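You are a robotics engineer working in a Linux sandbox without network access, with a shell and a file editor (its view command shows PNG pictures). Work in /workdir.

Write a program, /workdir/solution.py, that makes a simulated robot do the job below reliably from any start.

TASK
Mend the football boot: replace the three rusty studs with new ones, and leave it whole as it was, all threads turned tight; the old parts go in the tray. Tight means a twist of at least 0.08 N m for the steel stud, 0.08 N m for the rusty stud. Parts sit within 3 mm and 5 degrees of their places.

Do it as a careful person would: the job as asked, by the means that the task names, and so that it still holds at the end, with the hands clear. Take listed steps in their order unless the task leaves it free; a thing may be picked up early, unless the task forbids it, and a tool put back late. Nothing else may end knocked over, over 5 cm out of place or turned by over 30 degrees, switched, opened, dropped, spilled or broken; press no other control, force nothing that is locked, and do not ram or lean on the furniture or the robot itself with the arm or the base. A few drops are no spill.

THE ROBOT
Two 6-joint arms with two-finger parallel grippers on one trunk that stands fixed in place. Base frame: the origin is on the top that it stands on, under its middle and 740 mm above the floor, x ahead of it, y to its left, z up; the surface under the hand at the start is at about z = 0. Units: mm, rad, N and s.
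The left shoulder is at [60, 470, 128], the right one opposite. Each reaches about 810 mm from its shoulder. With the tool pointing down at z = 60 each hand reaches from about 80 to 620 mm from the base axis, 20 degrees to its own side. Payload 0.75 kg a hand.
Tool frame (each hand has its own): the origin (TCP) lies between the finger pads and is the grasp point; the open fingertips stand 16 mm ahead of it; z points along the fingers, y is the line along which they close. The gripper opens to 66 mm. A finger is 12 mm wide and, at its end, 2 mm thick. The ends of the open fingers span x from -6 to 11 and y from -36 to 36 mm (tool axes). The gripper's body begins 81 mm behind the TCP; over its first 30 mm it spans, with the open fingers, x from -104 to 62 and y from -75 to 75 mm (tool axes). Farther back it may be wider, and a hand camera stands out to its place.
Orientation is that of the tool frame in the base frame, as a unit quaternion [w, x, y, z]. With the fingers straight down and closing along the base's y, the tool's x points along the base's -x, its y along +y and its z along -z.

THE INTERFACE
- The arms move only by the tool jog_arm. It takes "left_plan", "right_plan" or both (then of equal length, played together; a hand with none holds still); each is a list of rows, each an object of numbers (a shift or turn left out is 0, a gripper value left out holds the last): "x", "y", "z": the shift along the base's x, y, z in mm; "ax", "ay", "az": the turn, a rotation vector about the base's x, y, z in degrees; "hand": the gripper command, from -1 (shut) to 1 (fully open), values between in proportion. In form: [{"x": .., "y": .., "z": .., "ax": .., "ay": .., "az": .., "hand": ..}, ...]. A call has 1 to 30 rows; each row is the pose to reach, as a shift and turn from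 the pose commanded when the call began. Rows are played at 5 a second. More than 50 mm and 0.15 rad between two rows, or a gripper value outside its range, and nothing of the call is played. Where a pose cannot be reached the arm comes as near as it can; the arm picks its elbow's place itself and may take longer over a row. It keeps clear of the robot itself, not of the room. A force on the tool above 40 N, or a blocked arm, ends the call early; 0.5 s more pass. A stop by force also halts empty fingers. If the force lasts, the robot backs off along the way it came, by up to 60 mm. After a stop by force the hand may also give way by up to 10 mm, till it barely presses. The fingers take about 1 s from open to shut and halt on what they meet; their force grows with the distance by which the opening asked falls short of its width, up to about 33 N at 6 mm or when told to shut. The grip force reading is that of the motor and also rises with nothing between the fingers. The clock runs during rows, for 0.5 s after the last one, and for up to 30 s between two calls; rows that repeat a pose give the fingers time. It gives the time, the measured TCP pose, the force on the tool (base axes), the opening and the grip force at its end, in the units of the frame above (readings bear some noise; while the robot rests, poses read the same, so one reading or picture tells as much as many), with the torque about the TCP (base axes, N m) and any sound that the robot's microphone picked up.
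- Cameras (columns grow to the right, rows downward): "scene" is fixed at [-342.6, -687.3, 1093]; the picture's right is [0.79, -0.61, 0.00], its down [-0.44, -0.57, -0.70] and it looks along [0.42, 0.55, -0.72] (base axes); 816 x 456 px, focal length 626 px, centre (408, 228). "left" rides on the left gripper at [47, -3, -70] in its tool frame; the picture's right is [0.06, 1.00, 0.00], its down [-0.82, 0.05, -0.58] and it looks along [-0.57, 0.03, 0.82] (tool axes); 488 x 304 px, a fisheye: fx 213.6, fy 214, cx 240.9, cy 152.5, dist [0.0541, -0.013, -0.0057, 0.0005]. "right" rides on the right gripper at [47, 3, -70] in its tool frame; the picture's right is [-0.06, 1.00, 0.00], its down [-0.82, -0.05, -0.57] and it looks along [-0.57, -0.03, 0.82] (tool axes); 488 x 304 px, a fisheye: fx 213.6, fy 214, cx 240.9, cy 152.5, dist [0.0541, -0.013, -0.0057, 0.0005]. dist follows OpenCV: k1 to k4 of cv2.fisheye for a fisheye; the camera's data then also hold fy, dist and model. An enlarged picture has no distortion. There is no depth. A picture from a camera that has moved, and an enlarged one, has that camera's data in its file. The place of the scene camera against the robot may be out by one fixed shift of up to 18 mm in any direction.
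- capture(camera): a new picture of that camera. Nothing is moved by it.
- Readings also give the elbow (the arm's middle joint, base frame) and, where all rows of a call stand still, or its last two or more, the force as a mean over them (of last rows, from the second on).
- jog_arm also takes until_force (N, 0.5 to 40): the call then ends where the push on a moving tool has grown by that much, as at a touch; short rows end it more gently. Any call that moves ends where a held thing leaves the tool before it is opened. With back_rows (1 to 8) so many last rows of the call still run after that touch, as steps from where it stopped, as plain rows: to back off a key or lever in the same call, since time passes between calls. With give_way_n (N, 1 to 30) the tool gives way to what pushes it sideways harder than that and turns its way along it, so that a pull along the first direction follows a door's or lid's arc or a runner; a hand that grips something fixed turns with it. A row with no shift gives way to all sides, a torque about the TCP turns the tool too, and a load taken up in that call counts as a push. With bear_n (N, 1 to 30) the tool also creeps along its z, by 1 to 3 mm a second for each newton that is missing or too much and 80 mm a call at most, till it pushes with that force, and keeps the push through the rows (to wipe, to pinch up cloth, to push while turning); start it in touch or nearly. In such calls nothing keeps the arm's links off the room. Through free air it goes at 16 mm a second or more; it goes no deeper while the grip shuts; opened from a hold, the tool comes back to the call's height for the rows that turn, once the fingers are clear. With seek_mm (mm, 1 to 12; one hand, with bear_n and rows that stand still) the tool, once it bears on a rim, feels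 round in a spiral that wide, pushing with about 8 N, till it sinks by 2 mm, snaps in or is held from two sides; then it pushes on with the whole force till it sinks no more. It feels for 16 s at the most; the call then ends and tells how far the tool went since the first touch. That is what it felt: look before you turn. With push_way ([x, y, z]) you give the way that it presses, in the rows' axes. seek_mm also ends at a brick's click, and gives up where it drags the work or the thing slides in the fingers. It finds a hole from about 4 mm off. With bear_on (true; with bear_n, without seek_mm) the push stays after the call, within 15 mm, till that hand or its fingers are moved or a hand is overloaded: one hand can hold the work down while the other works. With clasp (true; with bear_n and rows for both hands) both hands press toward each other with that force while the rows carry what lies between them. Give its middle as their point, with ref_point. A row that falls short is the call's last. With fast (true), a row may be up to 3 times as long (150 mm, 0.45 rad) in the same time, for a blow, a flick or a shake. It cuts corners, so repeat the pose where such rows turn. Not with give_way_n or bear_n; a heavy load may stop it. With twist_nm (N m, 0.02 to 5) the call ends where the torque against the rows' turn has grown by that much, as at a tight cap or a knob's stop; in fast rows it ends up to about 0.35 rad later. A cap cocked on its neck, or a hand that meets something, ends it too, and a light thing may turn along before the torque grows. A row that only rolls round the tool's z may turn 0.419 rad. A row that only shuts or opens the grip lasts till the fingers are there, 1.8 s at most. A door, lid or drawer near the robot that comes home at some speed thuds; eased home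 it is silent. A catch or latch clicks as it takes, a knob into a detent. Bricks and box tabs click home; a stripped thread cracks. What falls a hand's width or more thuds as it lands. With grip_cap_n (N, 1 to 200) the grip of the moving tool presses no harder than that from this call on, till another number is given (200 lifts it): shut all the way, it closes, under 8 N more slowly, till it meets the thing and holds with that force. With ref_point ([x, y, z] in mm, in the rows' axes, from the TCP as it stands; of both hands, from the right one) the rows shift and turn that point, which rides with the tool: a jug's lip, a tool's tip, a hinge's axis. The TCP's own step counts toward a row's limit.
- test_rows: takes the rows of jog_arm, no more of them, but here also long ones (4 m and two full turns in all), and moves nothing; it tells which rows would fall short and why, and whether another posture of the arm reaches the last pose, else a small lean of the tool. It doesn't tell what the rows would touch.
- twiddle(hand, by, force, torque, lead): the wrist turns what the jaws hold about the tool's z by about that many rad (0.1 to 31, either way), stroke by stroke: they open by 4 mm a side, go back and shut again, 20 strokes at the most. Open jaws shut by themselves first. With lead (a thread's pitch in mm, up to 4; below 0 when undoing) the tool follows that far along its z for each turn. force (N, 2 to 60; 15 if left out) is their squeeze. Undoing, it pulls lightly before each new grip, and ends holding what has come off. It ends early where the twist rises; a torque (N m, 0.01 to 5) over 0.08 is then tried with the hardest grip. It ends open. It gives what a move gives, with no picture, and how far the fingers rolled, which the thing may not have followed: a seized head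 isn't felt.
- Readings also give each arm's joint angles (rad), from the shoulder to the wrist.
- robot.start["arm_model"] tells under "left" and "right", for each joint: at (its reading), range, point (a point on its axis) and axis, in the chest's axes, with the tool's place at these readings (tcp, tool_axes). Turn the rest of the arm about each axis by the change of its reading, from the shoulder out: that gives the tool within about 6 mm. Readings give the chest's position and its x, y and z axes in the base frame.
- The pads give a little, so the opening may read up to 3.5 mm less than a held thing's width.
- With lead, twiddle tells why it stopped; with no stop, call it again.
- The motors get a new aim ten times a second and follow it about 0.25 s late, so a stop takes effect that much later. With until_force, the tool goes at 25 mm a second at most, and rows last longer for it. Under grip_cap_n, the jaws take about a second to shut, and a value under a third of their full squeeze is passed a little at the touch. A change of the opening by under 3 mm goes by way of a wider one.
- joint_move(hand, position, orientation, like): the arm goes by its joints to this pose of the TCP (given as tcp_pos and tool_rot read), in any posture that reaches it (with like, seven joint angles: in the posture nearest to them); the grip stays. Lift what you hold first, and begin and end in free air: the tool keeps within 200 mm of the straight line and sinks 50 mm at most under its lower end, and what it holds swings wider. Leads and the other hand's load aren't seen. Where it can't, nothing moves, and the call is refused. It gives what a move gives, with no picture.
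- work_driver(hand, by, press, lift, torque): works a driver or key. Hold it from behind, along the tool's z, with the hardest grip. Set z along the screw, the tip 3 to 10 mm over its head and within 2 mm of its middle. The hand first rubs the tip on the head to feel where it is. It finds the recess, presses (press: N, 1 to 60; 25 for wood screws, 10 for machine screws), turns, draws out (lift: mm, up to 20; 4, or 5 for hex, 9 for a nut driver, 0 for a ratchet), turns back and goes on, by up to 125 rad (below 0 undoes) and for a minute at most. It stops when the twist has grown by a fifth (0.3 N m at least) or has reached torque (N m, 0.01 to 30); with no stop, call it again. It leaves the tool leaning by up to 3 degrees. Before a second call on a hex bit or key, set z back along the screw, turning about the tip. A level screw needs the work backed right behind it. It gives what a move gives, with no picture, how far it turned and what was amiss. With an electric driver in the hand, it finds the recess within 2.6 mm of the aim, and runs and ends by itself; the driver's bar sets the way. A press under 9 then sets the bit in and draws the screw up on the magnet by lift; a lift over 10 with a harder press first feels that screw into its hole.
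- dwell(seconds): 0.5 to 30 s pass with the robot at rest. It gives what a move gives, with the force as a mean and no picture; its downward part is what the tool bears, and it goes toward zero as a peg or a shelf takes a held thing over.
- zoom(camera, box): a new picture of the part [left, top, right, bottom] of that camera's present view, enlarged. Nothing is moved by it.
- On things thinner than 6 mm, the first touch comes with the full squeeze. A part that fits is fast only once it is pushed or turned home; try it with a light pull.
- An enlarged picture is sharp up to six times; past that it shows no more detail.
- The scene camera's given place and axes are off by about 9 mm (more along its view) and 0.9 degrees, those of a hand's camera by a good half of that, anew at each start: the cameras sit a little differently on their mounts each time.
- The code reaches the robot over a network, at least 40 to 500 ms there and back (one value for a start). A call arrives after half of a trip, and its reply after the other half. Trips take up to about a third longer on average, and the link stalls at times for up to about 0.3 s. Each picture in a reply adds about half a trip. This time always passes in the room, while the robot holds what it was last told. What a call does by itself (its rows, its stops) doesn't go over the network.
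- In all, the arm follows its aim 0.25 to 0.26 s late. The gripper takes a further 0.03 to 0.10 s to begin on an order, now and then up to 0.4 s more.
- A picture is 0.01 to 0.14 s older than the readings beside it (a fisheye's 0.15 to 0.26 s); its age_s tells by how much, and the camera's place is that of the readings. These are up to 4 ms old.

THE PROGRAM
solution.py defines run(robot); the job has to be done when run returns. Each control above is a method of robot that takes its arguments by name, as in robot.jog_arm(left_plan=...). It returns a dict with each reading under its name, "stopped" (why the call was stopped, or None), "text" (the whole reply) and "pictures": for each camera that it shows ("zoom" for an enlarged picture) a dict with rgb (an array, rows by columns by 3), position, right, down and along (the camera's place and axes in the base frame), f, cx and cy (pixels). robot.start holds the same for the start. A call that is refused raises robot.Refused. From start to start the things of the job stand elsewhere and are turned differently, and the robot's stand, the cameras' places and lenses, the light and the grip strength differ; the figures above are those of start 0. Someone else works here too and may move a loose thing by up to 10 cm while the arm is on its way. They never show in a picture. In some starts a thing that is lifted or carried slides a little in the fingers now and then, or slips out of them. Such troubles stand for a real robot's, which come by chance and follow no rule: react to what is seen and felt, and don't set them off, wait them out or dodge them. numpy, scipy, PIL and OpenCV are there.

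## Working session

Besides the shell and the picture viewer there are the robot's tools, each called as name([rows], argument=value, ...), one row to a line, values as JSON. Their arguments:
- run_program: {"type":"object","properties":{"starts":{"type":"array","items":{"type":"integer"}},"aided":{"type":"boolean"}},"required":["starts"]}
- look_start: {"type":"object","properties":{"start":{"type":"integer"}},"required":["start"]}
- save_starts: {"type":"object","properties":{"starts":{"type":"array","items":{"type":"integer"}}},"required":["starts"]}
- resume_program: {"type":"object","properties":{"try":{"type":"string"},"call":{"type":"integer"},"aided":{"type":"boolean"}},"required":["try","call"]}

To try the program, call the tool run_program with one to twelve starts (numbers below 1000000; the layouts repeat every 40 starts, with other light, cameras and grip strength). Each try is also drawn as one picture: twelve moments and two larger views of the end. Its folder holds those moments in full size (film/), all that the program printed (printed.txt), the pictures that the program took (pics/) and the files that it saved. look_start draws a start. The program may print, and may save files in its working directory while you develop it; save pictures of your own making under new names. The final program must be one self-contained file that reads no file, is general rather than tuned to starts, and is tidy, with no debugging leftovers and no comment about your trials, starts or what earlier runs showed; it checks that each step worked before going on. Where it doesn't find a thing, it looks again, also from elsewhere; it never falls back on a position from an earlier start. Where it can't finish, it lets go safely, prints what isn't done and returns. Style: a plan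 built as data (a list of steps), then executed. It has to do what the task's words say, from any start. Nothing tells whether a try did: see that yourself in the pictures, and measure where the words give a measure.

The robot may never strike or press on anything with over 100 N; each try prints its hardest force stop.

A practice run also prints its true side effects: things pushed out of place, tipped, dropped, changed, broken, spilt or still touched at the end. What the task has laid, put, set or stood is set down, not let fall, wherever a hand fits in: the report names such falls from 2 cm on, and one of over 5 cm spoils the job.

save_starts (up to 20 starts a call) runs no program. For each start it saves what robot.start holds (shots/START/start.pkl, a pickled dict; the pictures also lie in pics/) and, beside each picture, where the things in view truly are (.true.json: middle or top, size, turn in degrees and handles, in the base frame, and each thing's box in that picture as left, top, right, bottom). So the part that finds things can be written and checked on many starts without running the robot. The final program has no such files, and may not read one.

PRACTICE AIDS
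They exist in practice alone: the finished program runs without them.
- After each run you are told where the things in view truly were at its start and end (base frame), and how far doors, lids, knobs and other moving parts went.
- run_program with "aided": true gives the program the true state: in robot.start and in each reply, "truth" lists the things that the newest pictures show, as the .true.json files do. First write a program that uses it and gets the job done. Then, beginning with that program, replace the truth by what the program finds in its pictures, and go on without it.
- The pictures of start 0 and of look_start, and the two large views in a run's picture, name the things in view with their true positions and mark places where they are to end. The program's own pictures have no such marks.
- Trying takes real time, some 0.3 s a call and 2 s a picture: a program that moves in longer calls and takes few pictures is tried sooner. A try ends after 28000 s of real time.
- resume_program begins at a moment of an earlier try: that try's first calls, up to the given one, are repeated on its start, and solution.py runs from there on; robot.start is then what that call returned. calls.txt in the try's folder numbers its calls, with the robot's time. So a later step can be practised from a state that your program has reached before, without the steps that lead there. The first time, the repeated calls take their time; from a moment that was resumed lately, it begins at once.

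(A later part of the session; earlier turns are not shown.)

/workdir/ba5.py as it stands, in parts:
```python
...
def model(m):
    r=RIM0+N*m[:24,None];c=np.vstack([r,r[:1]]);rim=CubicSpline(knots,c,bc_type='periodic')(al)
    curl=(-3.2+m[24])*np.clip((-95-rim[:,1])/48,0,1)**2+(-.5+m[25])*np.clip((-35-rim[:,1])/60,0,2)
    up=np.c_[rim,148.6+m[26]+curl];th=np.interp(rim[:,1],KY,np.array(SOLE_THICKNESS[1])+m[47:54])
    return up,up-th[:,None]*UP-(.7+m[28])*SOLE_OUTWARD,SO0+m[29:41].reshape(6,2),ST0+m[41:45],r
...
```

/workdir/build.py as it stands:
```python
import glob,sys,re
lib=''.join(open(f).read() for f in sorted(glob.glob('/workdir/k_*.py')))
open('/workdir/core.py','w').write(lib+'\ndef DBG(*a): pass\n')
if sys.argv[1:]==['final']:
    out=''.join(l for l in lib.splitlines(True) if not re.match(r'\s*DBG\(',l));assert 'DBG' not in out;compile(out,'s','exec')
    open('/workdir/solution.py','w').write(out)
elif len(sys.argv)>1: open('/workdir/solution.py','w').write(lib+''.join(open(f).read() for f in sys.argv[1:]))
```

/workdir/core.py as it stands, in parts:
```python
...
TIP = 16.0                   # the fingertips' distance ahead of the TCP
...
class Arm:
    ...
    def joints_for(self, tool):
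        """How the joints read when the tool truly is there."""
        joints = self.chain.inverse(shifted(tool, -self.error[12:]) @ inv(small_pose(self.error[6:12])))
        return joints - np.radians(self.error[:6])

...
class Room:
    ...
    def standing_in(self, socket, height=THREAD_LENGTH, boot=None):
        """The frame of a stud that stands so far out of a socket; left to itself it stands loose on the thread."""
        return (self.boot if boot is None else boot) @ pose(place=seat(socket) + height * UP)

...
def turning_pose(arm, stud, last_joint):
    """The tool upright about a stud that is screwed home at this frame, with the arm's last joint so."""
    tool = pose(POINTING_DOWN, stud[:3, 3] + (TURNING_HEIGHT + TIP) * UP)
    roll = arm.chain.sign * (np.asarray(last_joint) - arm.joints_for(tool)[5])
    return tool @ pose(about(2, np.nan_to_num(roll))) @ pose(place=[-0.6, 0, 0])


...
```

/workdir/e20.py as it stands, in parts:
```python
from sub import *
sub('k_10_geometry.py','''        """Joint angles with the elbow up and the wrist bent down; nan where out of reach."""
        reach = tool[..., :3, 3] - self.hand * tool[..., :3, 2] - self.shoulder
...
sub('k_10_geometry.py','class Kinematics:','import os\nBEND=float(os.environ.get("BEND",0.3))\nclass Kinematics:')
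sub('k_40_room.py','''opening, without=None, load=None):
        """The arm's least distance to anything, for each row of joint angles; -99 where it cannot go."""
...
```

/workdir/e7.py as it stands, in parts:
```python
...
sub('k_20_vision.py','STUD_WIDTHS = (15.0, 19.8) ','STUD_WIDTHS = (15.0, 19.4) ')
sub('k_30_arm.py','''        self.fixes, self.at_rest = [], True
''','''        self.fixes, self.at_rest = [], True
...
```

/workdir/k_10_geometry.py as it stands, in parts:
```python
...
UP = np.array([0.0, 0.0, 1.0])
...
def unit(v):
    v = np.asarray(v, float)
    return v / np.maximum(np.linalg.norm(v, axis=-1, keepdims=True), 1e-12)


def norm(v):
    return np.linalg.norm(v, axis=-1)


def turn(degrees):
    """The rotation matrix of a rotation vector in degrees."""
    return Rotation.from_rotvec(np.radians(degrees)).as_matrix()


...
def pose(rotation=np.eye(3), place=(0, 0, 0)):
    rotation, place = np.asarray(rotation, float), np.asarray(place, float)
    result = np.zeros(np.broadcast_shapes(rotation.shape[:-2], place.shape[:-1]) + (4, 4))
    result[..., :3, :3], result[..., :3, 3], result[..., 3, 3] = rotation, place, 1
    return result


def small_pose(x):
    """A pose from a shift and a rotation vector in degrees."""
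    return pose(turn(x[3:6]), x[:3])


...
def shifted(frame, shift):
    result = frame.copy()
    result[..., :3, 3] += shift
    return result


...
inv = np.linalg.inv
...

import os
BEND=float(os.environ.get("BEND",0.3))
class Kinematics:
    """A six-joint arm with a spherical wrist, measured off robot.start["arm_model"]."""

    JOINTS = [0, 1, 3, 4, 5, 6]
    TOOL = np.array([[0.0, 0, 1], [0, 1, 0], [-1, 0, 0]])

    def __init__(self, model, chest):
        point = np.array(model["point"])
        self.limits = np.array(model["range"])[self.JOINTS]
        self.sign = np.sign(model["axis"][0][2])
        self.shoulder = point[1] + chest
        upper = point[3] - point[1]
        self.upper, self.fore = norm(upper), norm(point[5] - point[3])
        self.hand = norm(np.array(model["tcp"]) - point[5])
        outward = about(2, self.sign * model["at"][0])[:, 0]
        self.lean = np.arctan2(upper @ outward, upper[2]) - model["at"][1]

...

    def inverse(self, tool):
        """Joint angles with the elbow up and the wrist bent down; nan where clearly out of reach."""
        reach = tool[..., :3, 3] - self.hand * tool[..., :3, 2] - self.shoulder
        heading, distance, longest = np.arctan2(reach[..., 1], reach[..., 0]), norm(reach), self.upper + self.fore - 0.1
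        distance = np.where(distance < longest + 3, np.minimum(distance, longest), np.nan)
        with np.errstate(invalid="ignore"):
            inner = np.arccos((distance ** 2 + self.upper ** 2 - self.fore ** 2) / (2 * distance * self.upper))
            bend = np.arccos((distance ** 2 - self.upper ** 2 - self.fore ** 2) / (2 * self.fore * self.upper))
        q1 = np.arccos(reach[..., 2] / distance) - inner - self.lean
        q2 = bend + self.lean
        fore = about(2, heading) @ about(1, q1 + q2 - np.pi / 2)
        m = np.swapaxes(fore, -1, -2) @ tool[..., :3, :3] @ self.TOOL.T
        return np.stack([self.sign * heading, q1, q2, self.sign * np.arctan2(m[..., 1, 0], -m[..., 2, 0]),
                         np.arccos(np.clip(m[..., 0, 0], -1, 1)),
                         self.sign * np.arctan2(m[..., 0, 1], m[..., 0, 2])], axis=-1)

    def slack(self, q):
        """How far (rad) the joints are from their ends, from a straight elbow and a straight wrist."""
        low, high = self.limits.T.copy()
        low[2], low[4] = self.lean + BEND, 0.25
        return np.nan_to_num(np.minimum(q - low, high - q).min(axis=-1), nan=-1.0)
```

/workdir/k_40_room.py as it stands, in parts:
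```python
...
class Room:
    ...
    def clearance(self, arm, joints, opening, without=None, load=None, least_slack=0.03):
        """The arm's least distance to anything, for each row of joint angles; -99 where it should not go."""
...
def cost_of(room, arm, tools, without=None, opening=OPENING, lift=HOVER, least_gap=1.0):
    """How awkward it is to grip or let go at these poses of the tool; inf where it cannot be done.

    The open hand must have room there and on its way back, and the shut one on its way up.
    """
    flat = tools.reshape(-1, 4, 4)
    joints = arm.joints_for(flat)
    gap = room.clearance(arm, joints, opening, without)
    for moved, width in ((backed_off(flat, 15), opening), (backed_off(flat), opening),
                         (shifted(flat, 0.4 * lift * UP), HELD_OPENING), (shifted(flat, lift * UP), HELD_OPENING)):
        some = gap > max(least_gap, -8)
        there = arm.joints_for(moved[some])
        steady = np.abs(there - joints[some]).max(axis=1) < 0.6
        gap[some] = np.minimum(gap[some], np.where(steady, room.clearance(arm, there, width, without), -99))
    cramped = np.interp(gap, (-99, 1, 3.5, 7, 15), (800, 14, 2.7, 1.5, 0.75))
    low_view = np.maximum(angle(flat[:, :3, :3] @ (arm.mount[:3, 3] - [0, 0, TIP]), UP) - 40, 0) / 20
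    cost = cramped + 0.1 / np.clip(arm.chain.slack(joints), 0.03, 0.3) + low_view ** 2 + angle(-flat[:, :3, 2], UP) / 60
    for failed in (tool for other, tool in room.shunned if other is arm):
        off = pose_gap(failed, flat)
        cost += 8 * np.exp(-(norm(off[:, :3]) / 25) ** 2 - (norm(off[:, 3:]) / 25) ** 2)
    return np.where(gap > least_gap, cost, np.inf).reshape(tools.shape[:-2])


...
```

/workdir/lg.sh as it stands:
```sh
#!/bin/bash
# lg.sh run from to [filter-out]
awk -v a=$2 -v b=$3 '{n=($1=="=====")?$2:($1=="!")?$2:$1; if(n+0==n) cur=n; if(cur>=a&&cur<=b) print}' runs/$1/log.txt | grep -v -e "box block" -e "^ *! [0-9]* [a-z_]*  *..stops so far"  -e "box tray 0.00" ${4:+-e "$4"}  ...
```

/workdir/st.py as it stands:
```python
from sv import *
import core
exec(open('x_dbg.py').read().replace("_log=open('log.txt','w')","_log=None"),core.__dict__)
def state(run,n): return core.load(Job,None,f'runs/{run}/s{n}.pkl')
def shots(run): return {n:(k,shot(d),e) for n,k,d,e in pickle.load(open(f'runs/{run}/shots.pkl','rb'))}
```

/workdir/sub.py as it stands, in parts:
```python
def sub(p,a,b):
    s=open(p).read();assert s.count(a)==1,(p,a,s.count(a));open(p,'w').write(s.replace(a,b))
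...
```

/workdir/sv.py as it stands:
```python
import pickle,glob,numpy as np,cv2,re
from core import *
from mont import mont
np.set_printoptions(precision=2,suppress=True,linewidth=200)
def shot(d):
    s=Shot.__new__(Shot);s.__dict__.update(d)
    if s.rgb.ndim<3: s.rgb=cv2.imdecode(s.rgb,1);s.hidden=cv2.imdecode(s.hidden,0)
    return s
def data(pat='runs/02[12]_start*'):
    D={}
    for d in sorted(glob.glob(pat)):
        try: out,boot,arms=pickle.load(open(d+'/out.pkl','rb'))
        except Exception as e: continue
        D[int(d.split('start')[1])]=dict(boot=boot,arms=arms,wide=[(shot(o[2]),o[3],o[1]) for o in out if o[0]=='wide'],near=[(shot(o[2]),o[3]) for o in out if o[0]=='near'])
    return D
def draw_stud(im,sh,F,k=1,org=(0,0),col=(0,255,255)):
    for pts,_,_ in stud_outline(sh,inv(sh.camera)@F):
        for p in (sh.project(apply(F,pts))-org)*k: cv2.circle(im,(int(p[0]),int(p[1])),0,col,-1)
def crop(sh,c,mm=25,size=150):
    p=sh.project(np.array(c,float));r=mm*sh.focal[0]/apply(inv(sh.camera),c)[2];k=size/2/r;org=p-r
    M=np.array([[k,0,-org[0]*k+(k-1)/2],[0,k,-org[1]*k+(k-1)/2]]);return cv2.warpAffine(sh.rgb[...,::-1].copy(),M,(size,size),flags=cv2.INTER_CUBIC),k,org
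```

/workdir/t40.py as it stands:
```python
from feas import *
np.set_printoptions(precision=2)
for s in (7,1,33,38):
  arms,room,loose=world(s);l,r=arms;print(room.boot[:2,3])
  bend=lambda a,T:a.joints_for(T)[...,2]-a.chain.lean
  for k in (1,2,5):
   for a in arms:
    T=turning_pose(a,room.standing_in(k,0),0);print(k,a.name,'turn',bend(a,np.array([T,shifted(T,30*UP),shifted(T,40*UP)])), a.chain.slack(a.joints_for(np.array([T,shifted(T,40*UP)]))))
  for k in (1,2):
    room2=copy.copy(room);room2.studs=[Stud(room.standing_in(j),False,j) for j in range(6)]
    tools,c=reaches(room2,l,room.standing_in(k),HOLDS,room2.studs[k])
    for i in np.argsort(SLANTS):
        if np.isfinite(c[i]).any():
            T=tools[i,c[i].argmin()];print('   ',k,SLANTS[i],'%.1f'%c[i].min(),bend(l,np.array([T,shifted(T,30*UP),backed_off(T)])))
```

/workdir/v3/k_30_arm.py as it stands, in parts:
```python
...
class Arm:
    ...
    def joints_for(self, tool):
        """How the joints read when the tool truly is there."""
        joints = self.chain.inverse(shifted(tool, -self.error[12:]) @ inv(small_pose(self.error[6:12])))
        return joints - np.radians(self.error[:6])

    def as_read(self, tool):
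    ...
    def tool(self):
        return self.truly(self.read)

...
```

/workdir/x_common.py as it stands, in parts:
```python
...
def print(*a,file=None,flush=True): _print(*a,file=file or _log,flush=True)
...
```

```bash
cd /workdir && cat > t41.py <<'EOF'
from st import *
import glob,re
np.set_printoptions(precision=2)
for d in sorted(glob.glob('runs/04[0-7]_start*')):
    s=int(d.split('start')[1]);fs=sorted(int(re.findall(r's(\d+)\.pkl',f)[0]) for f in glob.glob(d+'/s[0-9]*.pkl'))
    if not fs: continue
    try: b=state(d[5:],fs[-1])
    except Exception as e: continue
    room=b.room;out=[]
    for k in (1,2,5):
        best=max(np.nan_to_num(a.joints_for(shifted(turning_pose(a,room.standing_in(k,0),0),40*UP))[2]-a.chain.lean,nan=-1) for a in b.arms)
        out.append(best)
    if min(out)<.8: print(d,s%40,room.boot[:2,3],np.array(out))
EOF
BEND=0.15 python3 t41.py
```

```text
runs/040_start60 20 [294.44 -32.95] [1.08 0.98 0.77]
runs/040_start62 22 [244.33  65.11] [0.71 0.86 1.38]
runs/040_start63 23 [288.93 -32.64] [1.08 0.98 0.77]
runs/040_start65 25 [200.65 115.3 ] [0.78 1.19 1.61]
runs/040_start66 26 [290.59 116.1 ] [0.4  1.02 1.41]
runs/041_start83 3 [282.9   17.98] [0.86 0.7  1.08]
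runs/041_start85 5 [287.23 -34.26] [1.13 1.03 0.8 ]
runs/041_start87 7 [286.16 -85.79] [1.32 1.26 0.35]
runs/041_start88 8 [233.7  112.91] [0.64 1.11 1.52]
runs/041_start91 11 [288.99  65.55] [0.49 0.7  1.24]
runs/043_start103 23 [289.05 -32.84] [1.08 0.99 0.77]
runs/043_start97 17 [287.93  13.25] [0.89 0.72 1.02]
runs/044_start107 27 [288.29 -88.15] [1.33 1.27 0.36]
runs/044_start108 28 [294.1  -33.49] [1.08 0.98 0.76]
runs/044_start137 17 [290.    12.24] [0.9  0.73 1.02]
runs/044_start92 12 [289.06  13.48] [0.87 0.72 1.03]
runs/044_start94 14 [280.04  15.58] [0.89 0.73 1.08]
runs/044_start95 15 [290.26  15.14] [0.86 0.69 1.04]
runs/044_start96 16 [242.54  59.29] [0.76 0.82 1.36]
runs/044_start98 18 [293.99 -81.55] [1.27 1.21 0.25]
runs/045_start100 20 [293.47 -32.67] [1.08 0.99 0.79]
runs/045_start112 32 [289.18  68.1 ] [0.53 0.73 1.25]
runs/045_start113 33 [293.46 -34.58] [1.09 0.99 0.76]
runs/045_start114 34 [292.32  66.73] [0.49 0.71 1.24]
runs/045_start117 37 [239.58  64.6 ] [0.77 0.86 1.37]
runs/045_start118 38 [289.59  16.07] [0.86 0.7  1.05]
runs/045_start119 39 [293.56 -36.53] [1.11 1.02 0.77]
runs/045_start151 31 [236.78  58.83] [0.76 0.84 1.38]
runs/046_start151 31 [233.96  61.61] [0.77 0.83 1.37]
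runs/046_start171 11 [288.53  65.85] [0.48 0.71 1.24]
runs/046_start182 22 [244.05  65.4 ] [0.71 0.85 1.37]
runs/046_start193 33 [293.19 -34.25] [1.09 0.99 0.77]
runs/046_start215 15 [289.62  14.69] [0.86 0.7  1.03]
runs/046_start226 26 [290.11 115.75] [0.4  1.02 1.41]
runs/046_start237 37 [238.74  64.82] [0.76 0.85 1.37]
runs/046_start248 8 [234.6  113.26] [0.65 1.11 1.52]
runs/047_start237 37 [238.96  64.79] [0.76 0.86 1.37]
runs/047_start292 12 [288.47  12.59] [0.86 0.7  1.03]
runs/047_start303 23 [289.42 -32.92] [1.08 0.98 0.77]
runs/047_start314 34 [291.63  66.95] [0.51 0.72 1.25]
runs/047_start325 5 [286.21 -35.2 ] [1.13 1.03 0.79]
runs/047_start336 16 [243.38  59.58] [0.77 0.83 1.36]
runs/047_start347 27 [286.89 -89.32] [1.33 1.27 0.31]
runs/047_start358 38 [288.3  15.7] [0.86 0.7  1.05]
runs/047_start380 20 [294.06 -33.38] [1.09 0.99 0.79]
runs/047_start394 34 [291.95  66.35] [0.5  0.71 1.24]
```

```bash
cd /workdir && cat > e21.py <<'EOF'
from sub import *
sub('k_10_geometry.py','import os\nBEND=float(os.environ.get("BEND",0.3))\nclass Kinematics:','class Kinematics:')
sub('k_10_geometry.py','self.lean + BEND, 0.25','self.lean + 0.28, 0.25')
sub('k_10_geometry.py','''    def inverse(self, tool):
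        """Joint angles with the elbow up and the wrist bent down; nan where clearly out of reach."""
        reach = tool[..., :3, 3] - self.hand * tool[..., :3, 2] - self.shoulder
        heading, distance, longest = np.arctan2(reach[..., 1], reach[..., 0]), norm(reach), self.upper + self.fore - 0.1
        distance = np.where(distance < longest + 3, np.minimum(distance, longest), np.nan)
''','''    def reach(self, tool):
        """From the shoulder to the wrist."""
        return tool[..., :3, 3] - self.hand * tool[..., :3, 2] - self.shoulder

    def eased(self, tool):
        """The pose, leant about the fingertips by a few degrees where that keeps the elbow from straightening."""
        reach = self.reach(tool)
        excess = np.clip(norm(reach) - self.longest + 10, 0, 16)[..., None]
        axis = np.cross(tool[..., :3, 2], unit(reach))
        lean = np.degrees(unit(axis) * excess / (self.hand + TIP) / np.maximum(norm(axis), 0.7)[..., None])
        axes = turn(lean.reshape(-1, 3)).reshape(tool[..., :3, :3].shape) @ tool[..., :3, :3]
        return pose(axes, tool[..., :3, 3] + TIP * (tool[..., :3, 2] - axes[..., 2]))

    def inverse(self, tool):
        """Joint angles with the elbow up and the wrist bent down; nan where clearly out of reach."""
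        reach = self.reach(tool)
        heading, distance = np.arctan2(reach[..., 1], reach[..., 0]), norm(reach)
        distance = np.where(distance < self.longest + 3, np.minimum(distance, self.longest - 0.1), np.nan)
''')
sub('k_10_geometry.py','''        self.hand = norm(np.array(model["tcp"]) - point[5])
''','''        self.longest, self.hand = self.upper + self.fore, norm(np.array(model["tcp"]) - point[5])
''')
sub('k_30_arm.py','''        joints = self.chain.inverse(shifted(tool, -self.error[12:]) @ inv(small_pose(self.error[6:12])))
        return joints - np.radians(self.error[:6])
''','''        tool = self.chain.eased(shifted(tool, -self.error[12:]) @ inv(small_pose(self.error[6:12])))
        return self.chain.inverse(tool) - np.radians(self.error[:6])
''')
sub('k_40_room.py','''    gap = room.clearance(arm, joints, opening, without)
    for moved''','''    gap, slack = room.clearance(arm, joints, opening, without), arm.chain.slack(joints)
    for moved''')
sub('k_40_room.py','''room.clearance(arm, there, width, without), -99))
''','''room.clearance(arm, there, width, without), -99))
        slack[some] = np.minimum(slack[some], arm.chain.slack(there))
''')
sub('k_40_room.py','0.1 / np.clip(arm.chain.slack(joints), 0.03, 0.3)','0.1 / np.clip(slack, 0.03, 0.3)')
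EOF
python3 e21.py && grep -n "TIP\b" k_*.py | head -5; sed -n 125,175p k_10_geometry.py; python3 -c "import scipy;print(scipy.__version__)"
```

```text
k_10_geometry.py:149:        lean = np.degrees(unit(axis) * excess / (self.hand + TIP) / np.maximum(norm(axis), 0.7)[..., None])
k_10_geometry.py:151:        return pose(axes, tool[..., :3, 3] + TIP * (tool[..., :3, 2] - axes[..., 2]))
k_20_vision.py:8:TIP = 16.0                   # the fingertips' distance ahead of the TCP
k_20_vision.py:9:FINGER_TIP = (-1.8, 8.0)     # a fingertip's extent along the tool's x
k_20_vision.py:190:    (low, high), edges = FINGER_TIP, []
        self.lean = np.arctan2(upper @ outward, upper[2]) - model["at"][1]

    def links(self, q):
        """The elbow's and wrist's places, the forearm's axes and the tool's pose."""
        q = np.moveaxis(np.asarray(q, float), -1, 0)
        base = about(2, self.sign * q[0])
        elbow = self.shoulder + self.upper * (base @ about(1, q[1] + self.lean))[..., 2]
        fore = base @ about(1, q[1] + q[2] - np.pi / 2) @ about(0, self.sign * q[3])
        wrist = elbow + self.fore * fore[..., 0]
        tool = fore @ about(1, q[4]) @ about(0, self.sign * q[5]) @ self.TOOL
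        return elbow, wrist, fore, pose(tool, wrist + self.hand * tool[..., 2])

    def forward(self, q):
        return self.links(q)[3]

    def reach(self, tool):
        """From the shoulder to the wrist."""
        return tool[..., :3, 3] - self.hand * tool[..., :3, 2] - self.shoulder

    def eased(self, tool):
        """The pose, leant about the fingertips by a few degrees where that keeps the elbow from straightening."""
        reach = self.reach(tool)
        excess = np.clip(norm(reach) - self.longest + 10, 0, 16)[..., None]
        axis = np.cross(tool[..., :3, 2], unit(reach))
        lean = np.degrees(unit(axis) * excess / (self.hand + TIP) / np.maximum(norm(axis), 0.7)[..., None])
        axes = turn(lean.reshape(-1, 3)).reshape(tool[..., :3, :3].shape) @ tool[..., :3, :3]
        return pose(axes, tool[..., :3, 3] + TIP * (tool[..., :3, 2] - axes[..., 2]))

    def inverse(self, tool):
        """Joint angles with the elbow up and the wrist bent down; nan where clearly out of reach."""
        reach = self.reach(tool)
        heading, distance = np.arctan2(reach[..., 1], reach[..., 0]), norm(reach)
        distance = np.where(distance < self.longest + 3, np.minimum(distance, self.longest - 0.1), np.nan)
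        with np.errstate(invalid="ignore"):
            inner = np.arccos((distance ** 2 + self.upper ** 2 - self.fore ** 2) / (2 * distance * self.upper))
            bend = np.arccos((distance ** 2 - self.upper ** 2 - self.fore ** 2) / (2 * self.fore * self.upper))
        q1 = np.arccos(reach[..., 2] / distance) - inner - self.lean
        q2 = bend + self.lean
        fore = about(2, heading) @ about(1, q1 + q2 - np.pi / 2)
        m = np.swapaxes(fore, -1, -2) @ tool[..., :3, :3] @ self.TOOL.T
        return np.stack([self.sign * heading, q1, q2, self.sign * np.arctan2(m[..., 1, 0], -m[..., 2, 0]),
                         np.arccos(np.clip(m[..., 0, 0], -1, 1)),
                         self.sign * np.arctan2(m[..., 0, 1], m[..., 0, 2])], axis=-1)

    def slack(self, q):
        """How far (rad) the joints are from their ends, from a straight elbow and a straight wrist."""
        low, high = self.limits.T.copy()
        low[2], low[4] = self.lean + 0.28, 0.25
        return np.nan_to_num(np.minimum(q - low, high - q).min(axis=-1), nan=-1.0)
1.16.1
```

```bash
cd /workdir && python3 build.py && cat > t42.py <<'EOF'
import glob,re,numpy as np
np.set_printoptions(precision=2,suppress=True)
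R=[]
for f in sorted(glob.glob('runs/04[4-7]_start*/log.txt')):
    L=open(f).read().split('\n')
    for i,l in enumerate(L):
        if ' height ' in l and ' stud #' in L[i-1]:
            h=[float(x) for x in re.findall(r'-?\d+\.?\d*',l.split('height')[1])]
            m=[float(x) for x in re.findall(r'-?\d+\.?\d*',re.findall(r'\[(.*?)\]',L[i-1])[0])]
            sh=float(L[i-2].split('#')[1].split()[1]) if ' fix ' in L[i-2] else 0
            R.append((h[2],m[2]-164,sh))
            if abs(h[2])>1.2 or abs(m[2]-164)>1.2: print(f,R[-1])
R=np.array(R);print(len(R),R.mean(0),R.std(0),R.min(0),R.max(0))
EOF
python3 t42.py; python3 -c "
from core import *
print(turn(np.zeros((0,3))).shape, turn(np.full((2,3),np.nan)).shape)"; python3 t40.py | head -24
```

```text
runs/044_start110/log.txt (1.3, 1.0999999999999943, 0.88)
runs/046_start248/log.txt (-2.0, -1.8000000000000114, 0.91)
runs/047_start281/log.txt (1.7, 1.1999999999999886, 0.75)
runs/047_start303/log.txt (2.5, 1.9000000000000057, 0.77)
runs/047_start303/log.txt (1.1, 1.3000000000000114, 0.93)
134 [0.45 0.41 0.89] [0.4  0.37 0.04] [-2.   -1.8   0.75] [2.5  1.9  0.96]
(0, 3, 3) (2, 3, 3)
[290. -85.]
1 left turn [nan nan nan] [-1. -1.]
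1 right turn [1.41 1.32 1.29] [0.77 0.64]
2 left turn [nan nan nan] [-1. -1.]
2 right turn [1.36 1.27 1.23] [0.76 0.63]
5 left turn [0.58 0.39 0.36] [0.3  0.08]
5 right turn [0.36 0.37 0.32] [0.08 0.04]
    1 -45 3.6 [0.44 0.36 0.62]
    1 45 6.4 [0.36 0.36 0.56]
    1 52 8.2 [0.63 0.52 0.81]
    1 60 20.0 [0.83 0.75 1.  ]
    2 -78 4.5 [1.21 1.17 1.31]
    2 -68 2.8 [0.67 0.59 0.69]
    2 -60 2.7 [0.85 0.78 0.91]
    2 -52 2.6 [0.74 0.65 0.78]
    2 -45 2.5 [1.1  1.03 1.19]
    2 -38 2.4 [0.89 0.79 0.94]
    2 -30 2.2 [0.67 0.54 0.69]
    2 30 3.3 [0.67 0.54 0.71]
    2 38 4.3 [0.87 0.77 0.93]
    2 45 5.5 [1.08 1.   1.17]
    2 52 6.9 [1.08 1.01 1.16]
    2 60 8.9 [0.83 0.76 0.89]
    2 68 11.1 [0.65 0.57 0.68]
```

```bash
cd /workdir && W=190 ./lg.sh 047_start347 130 170 | head -40; grep -h -A12 "step pick . \[.* 169\.\]" runs/04[4-7]_start*/log.txt | grep " held " | sed 's/.*band//' | cut -c1-45 | awk '{$1=$1};1' | head -70
```

```text
132 t289 r at pulled [0.6 0.3 8.7] w 17.4 F [ 0.5 1. -2.5] Mz -0.01 [('r', [263, -124, 178], -10, 1)]
135 t292 r held #28 0.83 [ 259. -129.1 200.1] tilt 0.4 band [ 0.7 -0. 12.2] slant -0.4 side -0.2 [('r', [263, -125, 201], -10, 1)]
===== 135 t292 r step put_in r 2
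138 t298 r held #29 0.87 [ 259.8 -129.7 201. ] tilt 0.2 band [ 0.8 -0. 12.3] slant -0.4 side -0.2 [('r', [263, -127, 201], -140, 0)]
139 t298 r fix #30 0.87 [-0. -0.7 -0.2 0.1 -0.4 -0.2]
142 t302 r held #31 0.86 [ 258.8 -129.2 182. ] tilt 0.4 band [ 0.8 0. 12.2] slant -0.3 side -0.2 [('r', [262, -126, 183], -140, 1)]
143 t302 r fix #32 0.83 [ 0.1 -0.2 0. 0.1 -0.2 -0.1]
145 t306 r at above [-0.2 -0.4 -0.4] w 17.4 F [-1.1 -1.4 -0.9] Mz 0.01 [('r', [263, -126, 173], -140, 1)]
146 t308 r at pressed [-0.4 -0.1 -0.3] w 17.6 F [ 1. -0.2 9.4] Mz -0.00 [('r', [263, -125, 169], -139, 0)]
149 t312 r yield [0.2 0.3 0.3]
149 t312 r off [-0.2 0.1 -0.1]
151 t314 r at released [0. 0. 0.] w 32.3 F [0.6 0.7 0.3] Mz -0.01 [('r', [263, -125, 169], -139, 0)]
===== 152 t316 r step pick l [ 260. -129. 169.] -30
158 t328 l fix #33 0.86 [ 1.2 -0.1 0.6 0.4 -0.1 0. ]
161 t331 l fix #34 0.84 [ 0.1 0. -0. 0.2 -0.1 -0.1]
163 t335 l at eased in [ 0.3 -0.2 0.2] w 31.9 F [ 2.1 -4.1 1.2] Mz 0.01 [('r', [263, -125, 169], -139, 0)]
164 t336 l at gripped [0. 0. 0.] w 19.9 F [ 1.2 -4.8 -0.5] Mz -0.03 [('r', [263, -125, 169], -139, 0)]
164 t336 r TROUBLE the fingers missed the stud
167 t340 r plan unscrew l 5; lay_in_tray l; pick l [ 260. -129. 169.] -30; lay_in_tray l; unscrew r 1; put_in r 2; pick l [ 313. -185. 164.] -30; lay_in_tray l; pick r [ 218. -393. 13.] 0; p
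===== 167 t340 r step unscrew l 5
[ 2.2 0.1 12.6] slant -30.2 side -0.4 [('r'
[ 2.3 0.1 12.4] slant -30.2 side -0.3 [('r'
[ 3.1 0.1 10.3] slant -29.7 side 0.0 [('r',
[ 3.2 0. 10.3] slant -29.7 side 0.0 [('r',
[ 0.5 0.1 10.7] slant 0.0 side -0.1 [('r',
[ 0.8 0.1 10.2] slant 0.0 side -0.1 [('r',
[ 1.5 0.6 11. ] slant 10.3 side 0.1 [('r',
[ 1.7 0.6 10.9] slant 10.3 side 0.1 [('r',
[ 1.4 0.7 12.5] slant 10.3 side 0.1 [('r',
[ 1.7 0.6 12.2] slant 10.3 side 0.1 [('r',
[ 0.7 0.2 10.6] slant -10.2 side 0.0 [('r',
[ 0.6 0.2 10.6] slant -10.2 side 0.0 [('r',
[ 0.3 0.2 11.7] slant -10.4 side 0.1 [('r',
[ 0.2 0.3 11.8] slant -10.4 side 0.1 [('r',
[ 1.6 -0.1 7.5] slant -10.4 side -0.3 [('r'
[ 1.6 -0.1 7.4] slant -10.3 side -0.3 [('r'
[ 1.7 -0.1 11.1] slant -9.9 side 0.1 [('r',
[ 1.7 -0.1 10.9] slant -9.9 side 0.1 [('r',
[ 0.7 1.1 10.6] slant 9.9 side -0.1 [('r',
[ 0.8 1.1 10.5] slant 9.9 side -0.1 [('r',
[ 1.5 1.3 15.6] slant 10.2 side -0.0 [('r',
[ 1.6 1.3 15.4] slant 10.2 side -0.1 [('r',
[ 1.6 0.3 11.7] slant -10.0 side 0.2 [('r',
[ 1.6 0.3 11.6] slant -10.0 side 0.3 [('r',
[ 1. 0.3 11.6] slant -9.9 side 0.5 [('r',
[ 1. 0.3 11.5] slant -9.9 side 0.5 [('r',
[ 1.1 0.1 11.2] slant -10.1 side -0.0 [('r'
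[ 1.7 0.1 10.4] slant -10.1 side -0.0 [('r'
[1.8 0.2 9.5] slant -10.0 side 0.0 [('r', [2
[1.8 0.2 9.4] slant -10.0 side 0.0 [('r', [4
[ 0.1 -0.2 11. ] slant 0.1 side 0.0 [('r', [
[ 0.2 -0.2 10.9] slant 0.1 side 0.0 [('r', [
[ 4.5 -0.2 9.3] slant -29.8 side 0.4 [('r',
[ 4.5 -0.2 9.2] slant -29.8 side 0.4 [('r',
[ 0. -0.3 13.3] slant -0.1 side -0.1 [('r',
[ 3.8 -0.1 11.7] slant -29.7 side -0.3 [('r'
[ 3.8 -0. 11.5] slant -29.6 side -0.3 [('r'
[ 2. 0.1 11.2] slant -20.0 side 0.0 [('r',
[ 2. 0.1 11.2] slant -20.0 side -0.0 [('r'
[ 2.2 0. 10.4] slant -19.8 side 0.5 [('r',
[ 2.3 0. 10.2] slant -19.8 side 0.4 [('r',
[ 1. 0.3 12. ] slant -10.3 side 0.3 [('r',
[ 1. 0.3 11.8] slant -10.3 side 0.3 [('r',
[ 2. 0.4 11.6] slant 0.4 side 0.7 [('r', [
[ 2.1 0.4 11.5] slant 0.4 side 0.7 [('r', [
[ 1.4 0.3 11.4] slant -0.0 side 0.3 [('r',
[ 1.5 0.3 11.3] slant -0.1 side 0.3 [('r',
[ 1.1 0.2 10.7] slant -10.3 side 0.5 [('r',
[ 1.1 0.2 10.7] slant -10.3 side 0.5 [('r',
[ 1. 0.2 11.3] slant -10.3 side 0.3 [('r',
[ 1. 0.1 11.2] slant -10.3 side 0.3 [('r',
[-0.1 0.2 12.6] slant 0.1 side -0.1 [('r',
[ 0.2 0.2 12.2] slant 0.1 side -0.1 [('r',
[ 0. -0.2 12.2] slant -0.5 side 0.1 [('r',
[ 1. -0.1 10.6] slant -0.1 side -0.1 [('r',
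[ 1. -0.1 10.6] slant -0.1 side -0.1 [('r',
[ 0.7 0. 10. ] slant 0.5 side 0.0 [('r', [
[ 0.8 -0. 9.7] slant 0.5 side 0.0 [('r', [
[ 2. -0. 10.6] slant -10.0 side -0.0 [('r'
[ 2.1 -0. 10.2] slant -10.0 side -0.0 [('r'
[-0.5 0. 13.3] slant -0.4 side -0.2 [('r',
[-0.3 0. 12.9] slant -0.4 side -0.2 [('r',
[ 0.3 -0. 10.5] slant -0.0 side -0.3 [('r',
[ 0.4 -0. 10.3] slant -0.0 side -0.3 [('r',
[2.4 0. 8.1] slant -9.7 side 0.2 [('r', [26
[ 2.3 -0. 8.2] slant -9.7 side 0.2 [('r',
[ 2.3 -0. 10.6] slant -10.2 side 0.2 [('r',
[ 2.5 -0. 10.5] slant -10.2 side 0.2 [('r',
[ 0.3 -0. 9. ] slant -0.2 side 0.0 [('r',
[ 0.4 -0. 8.8] slant -0.2 side 0.0 [('r',
```

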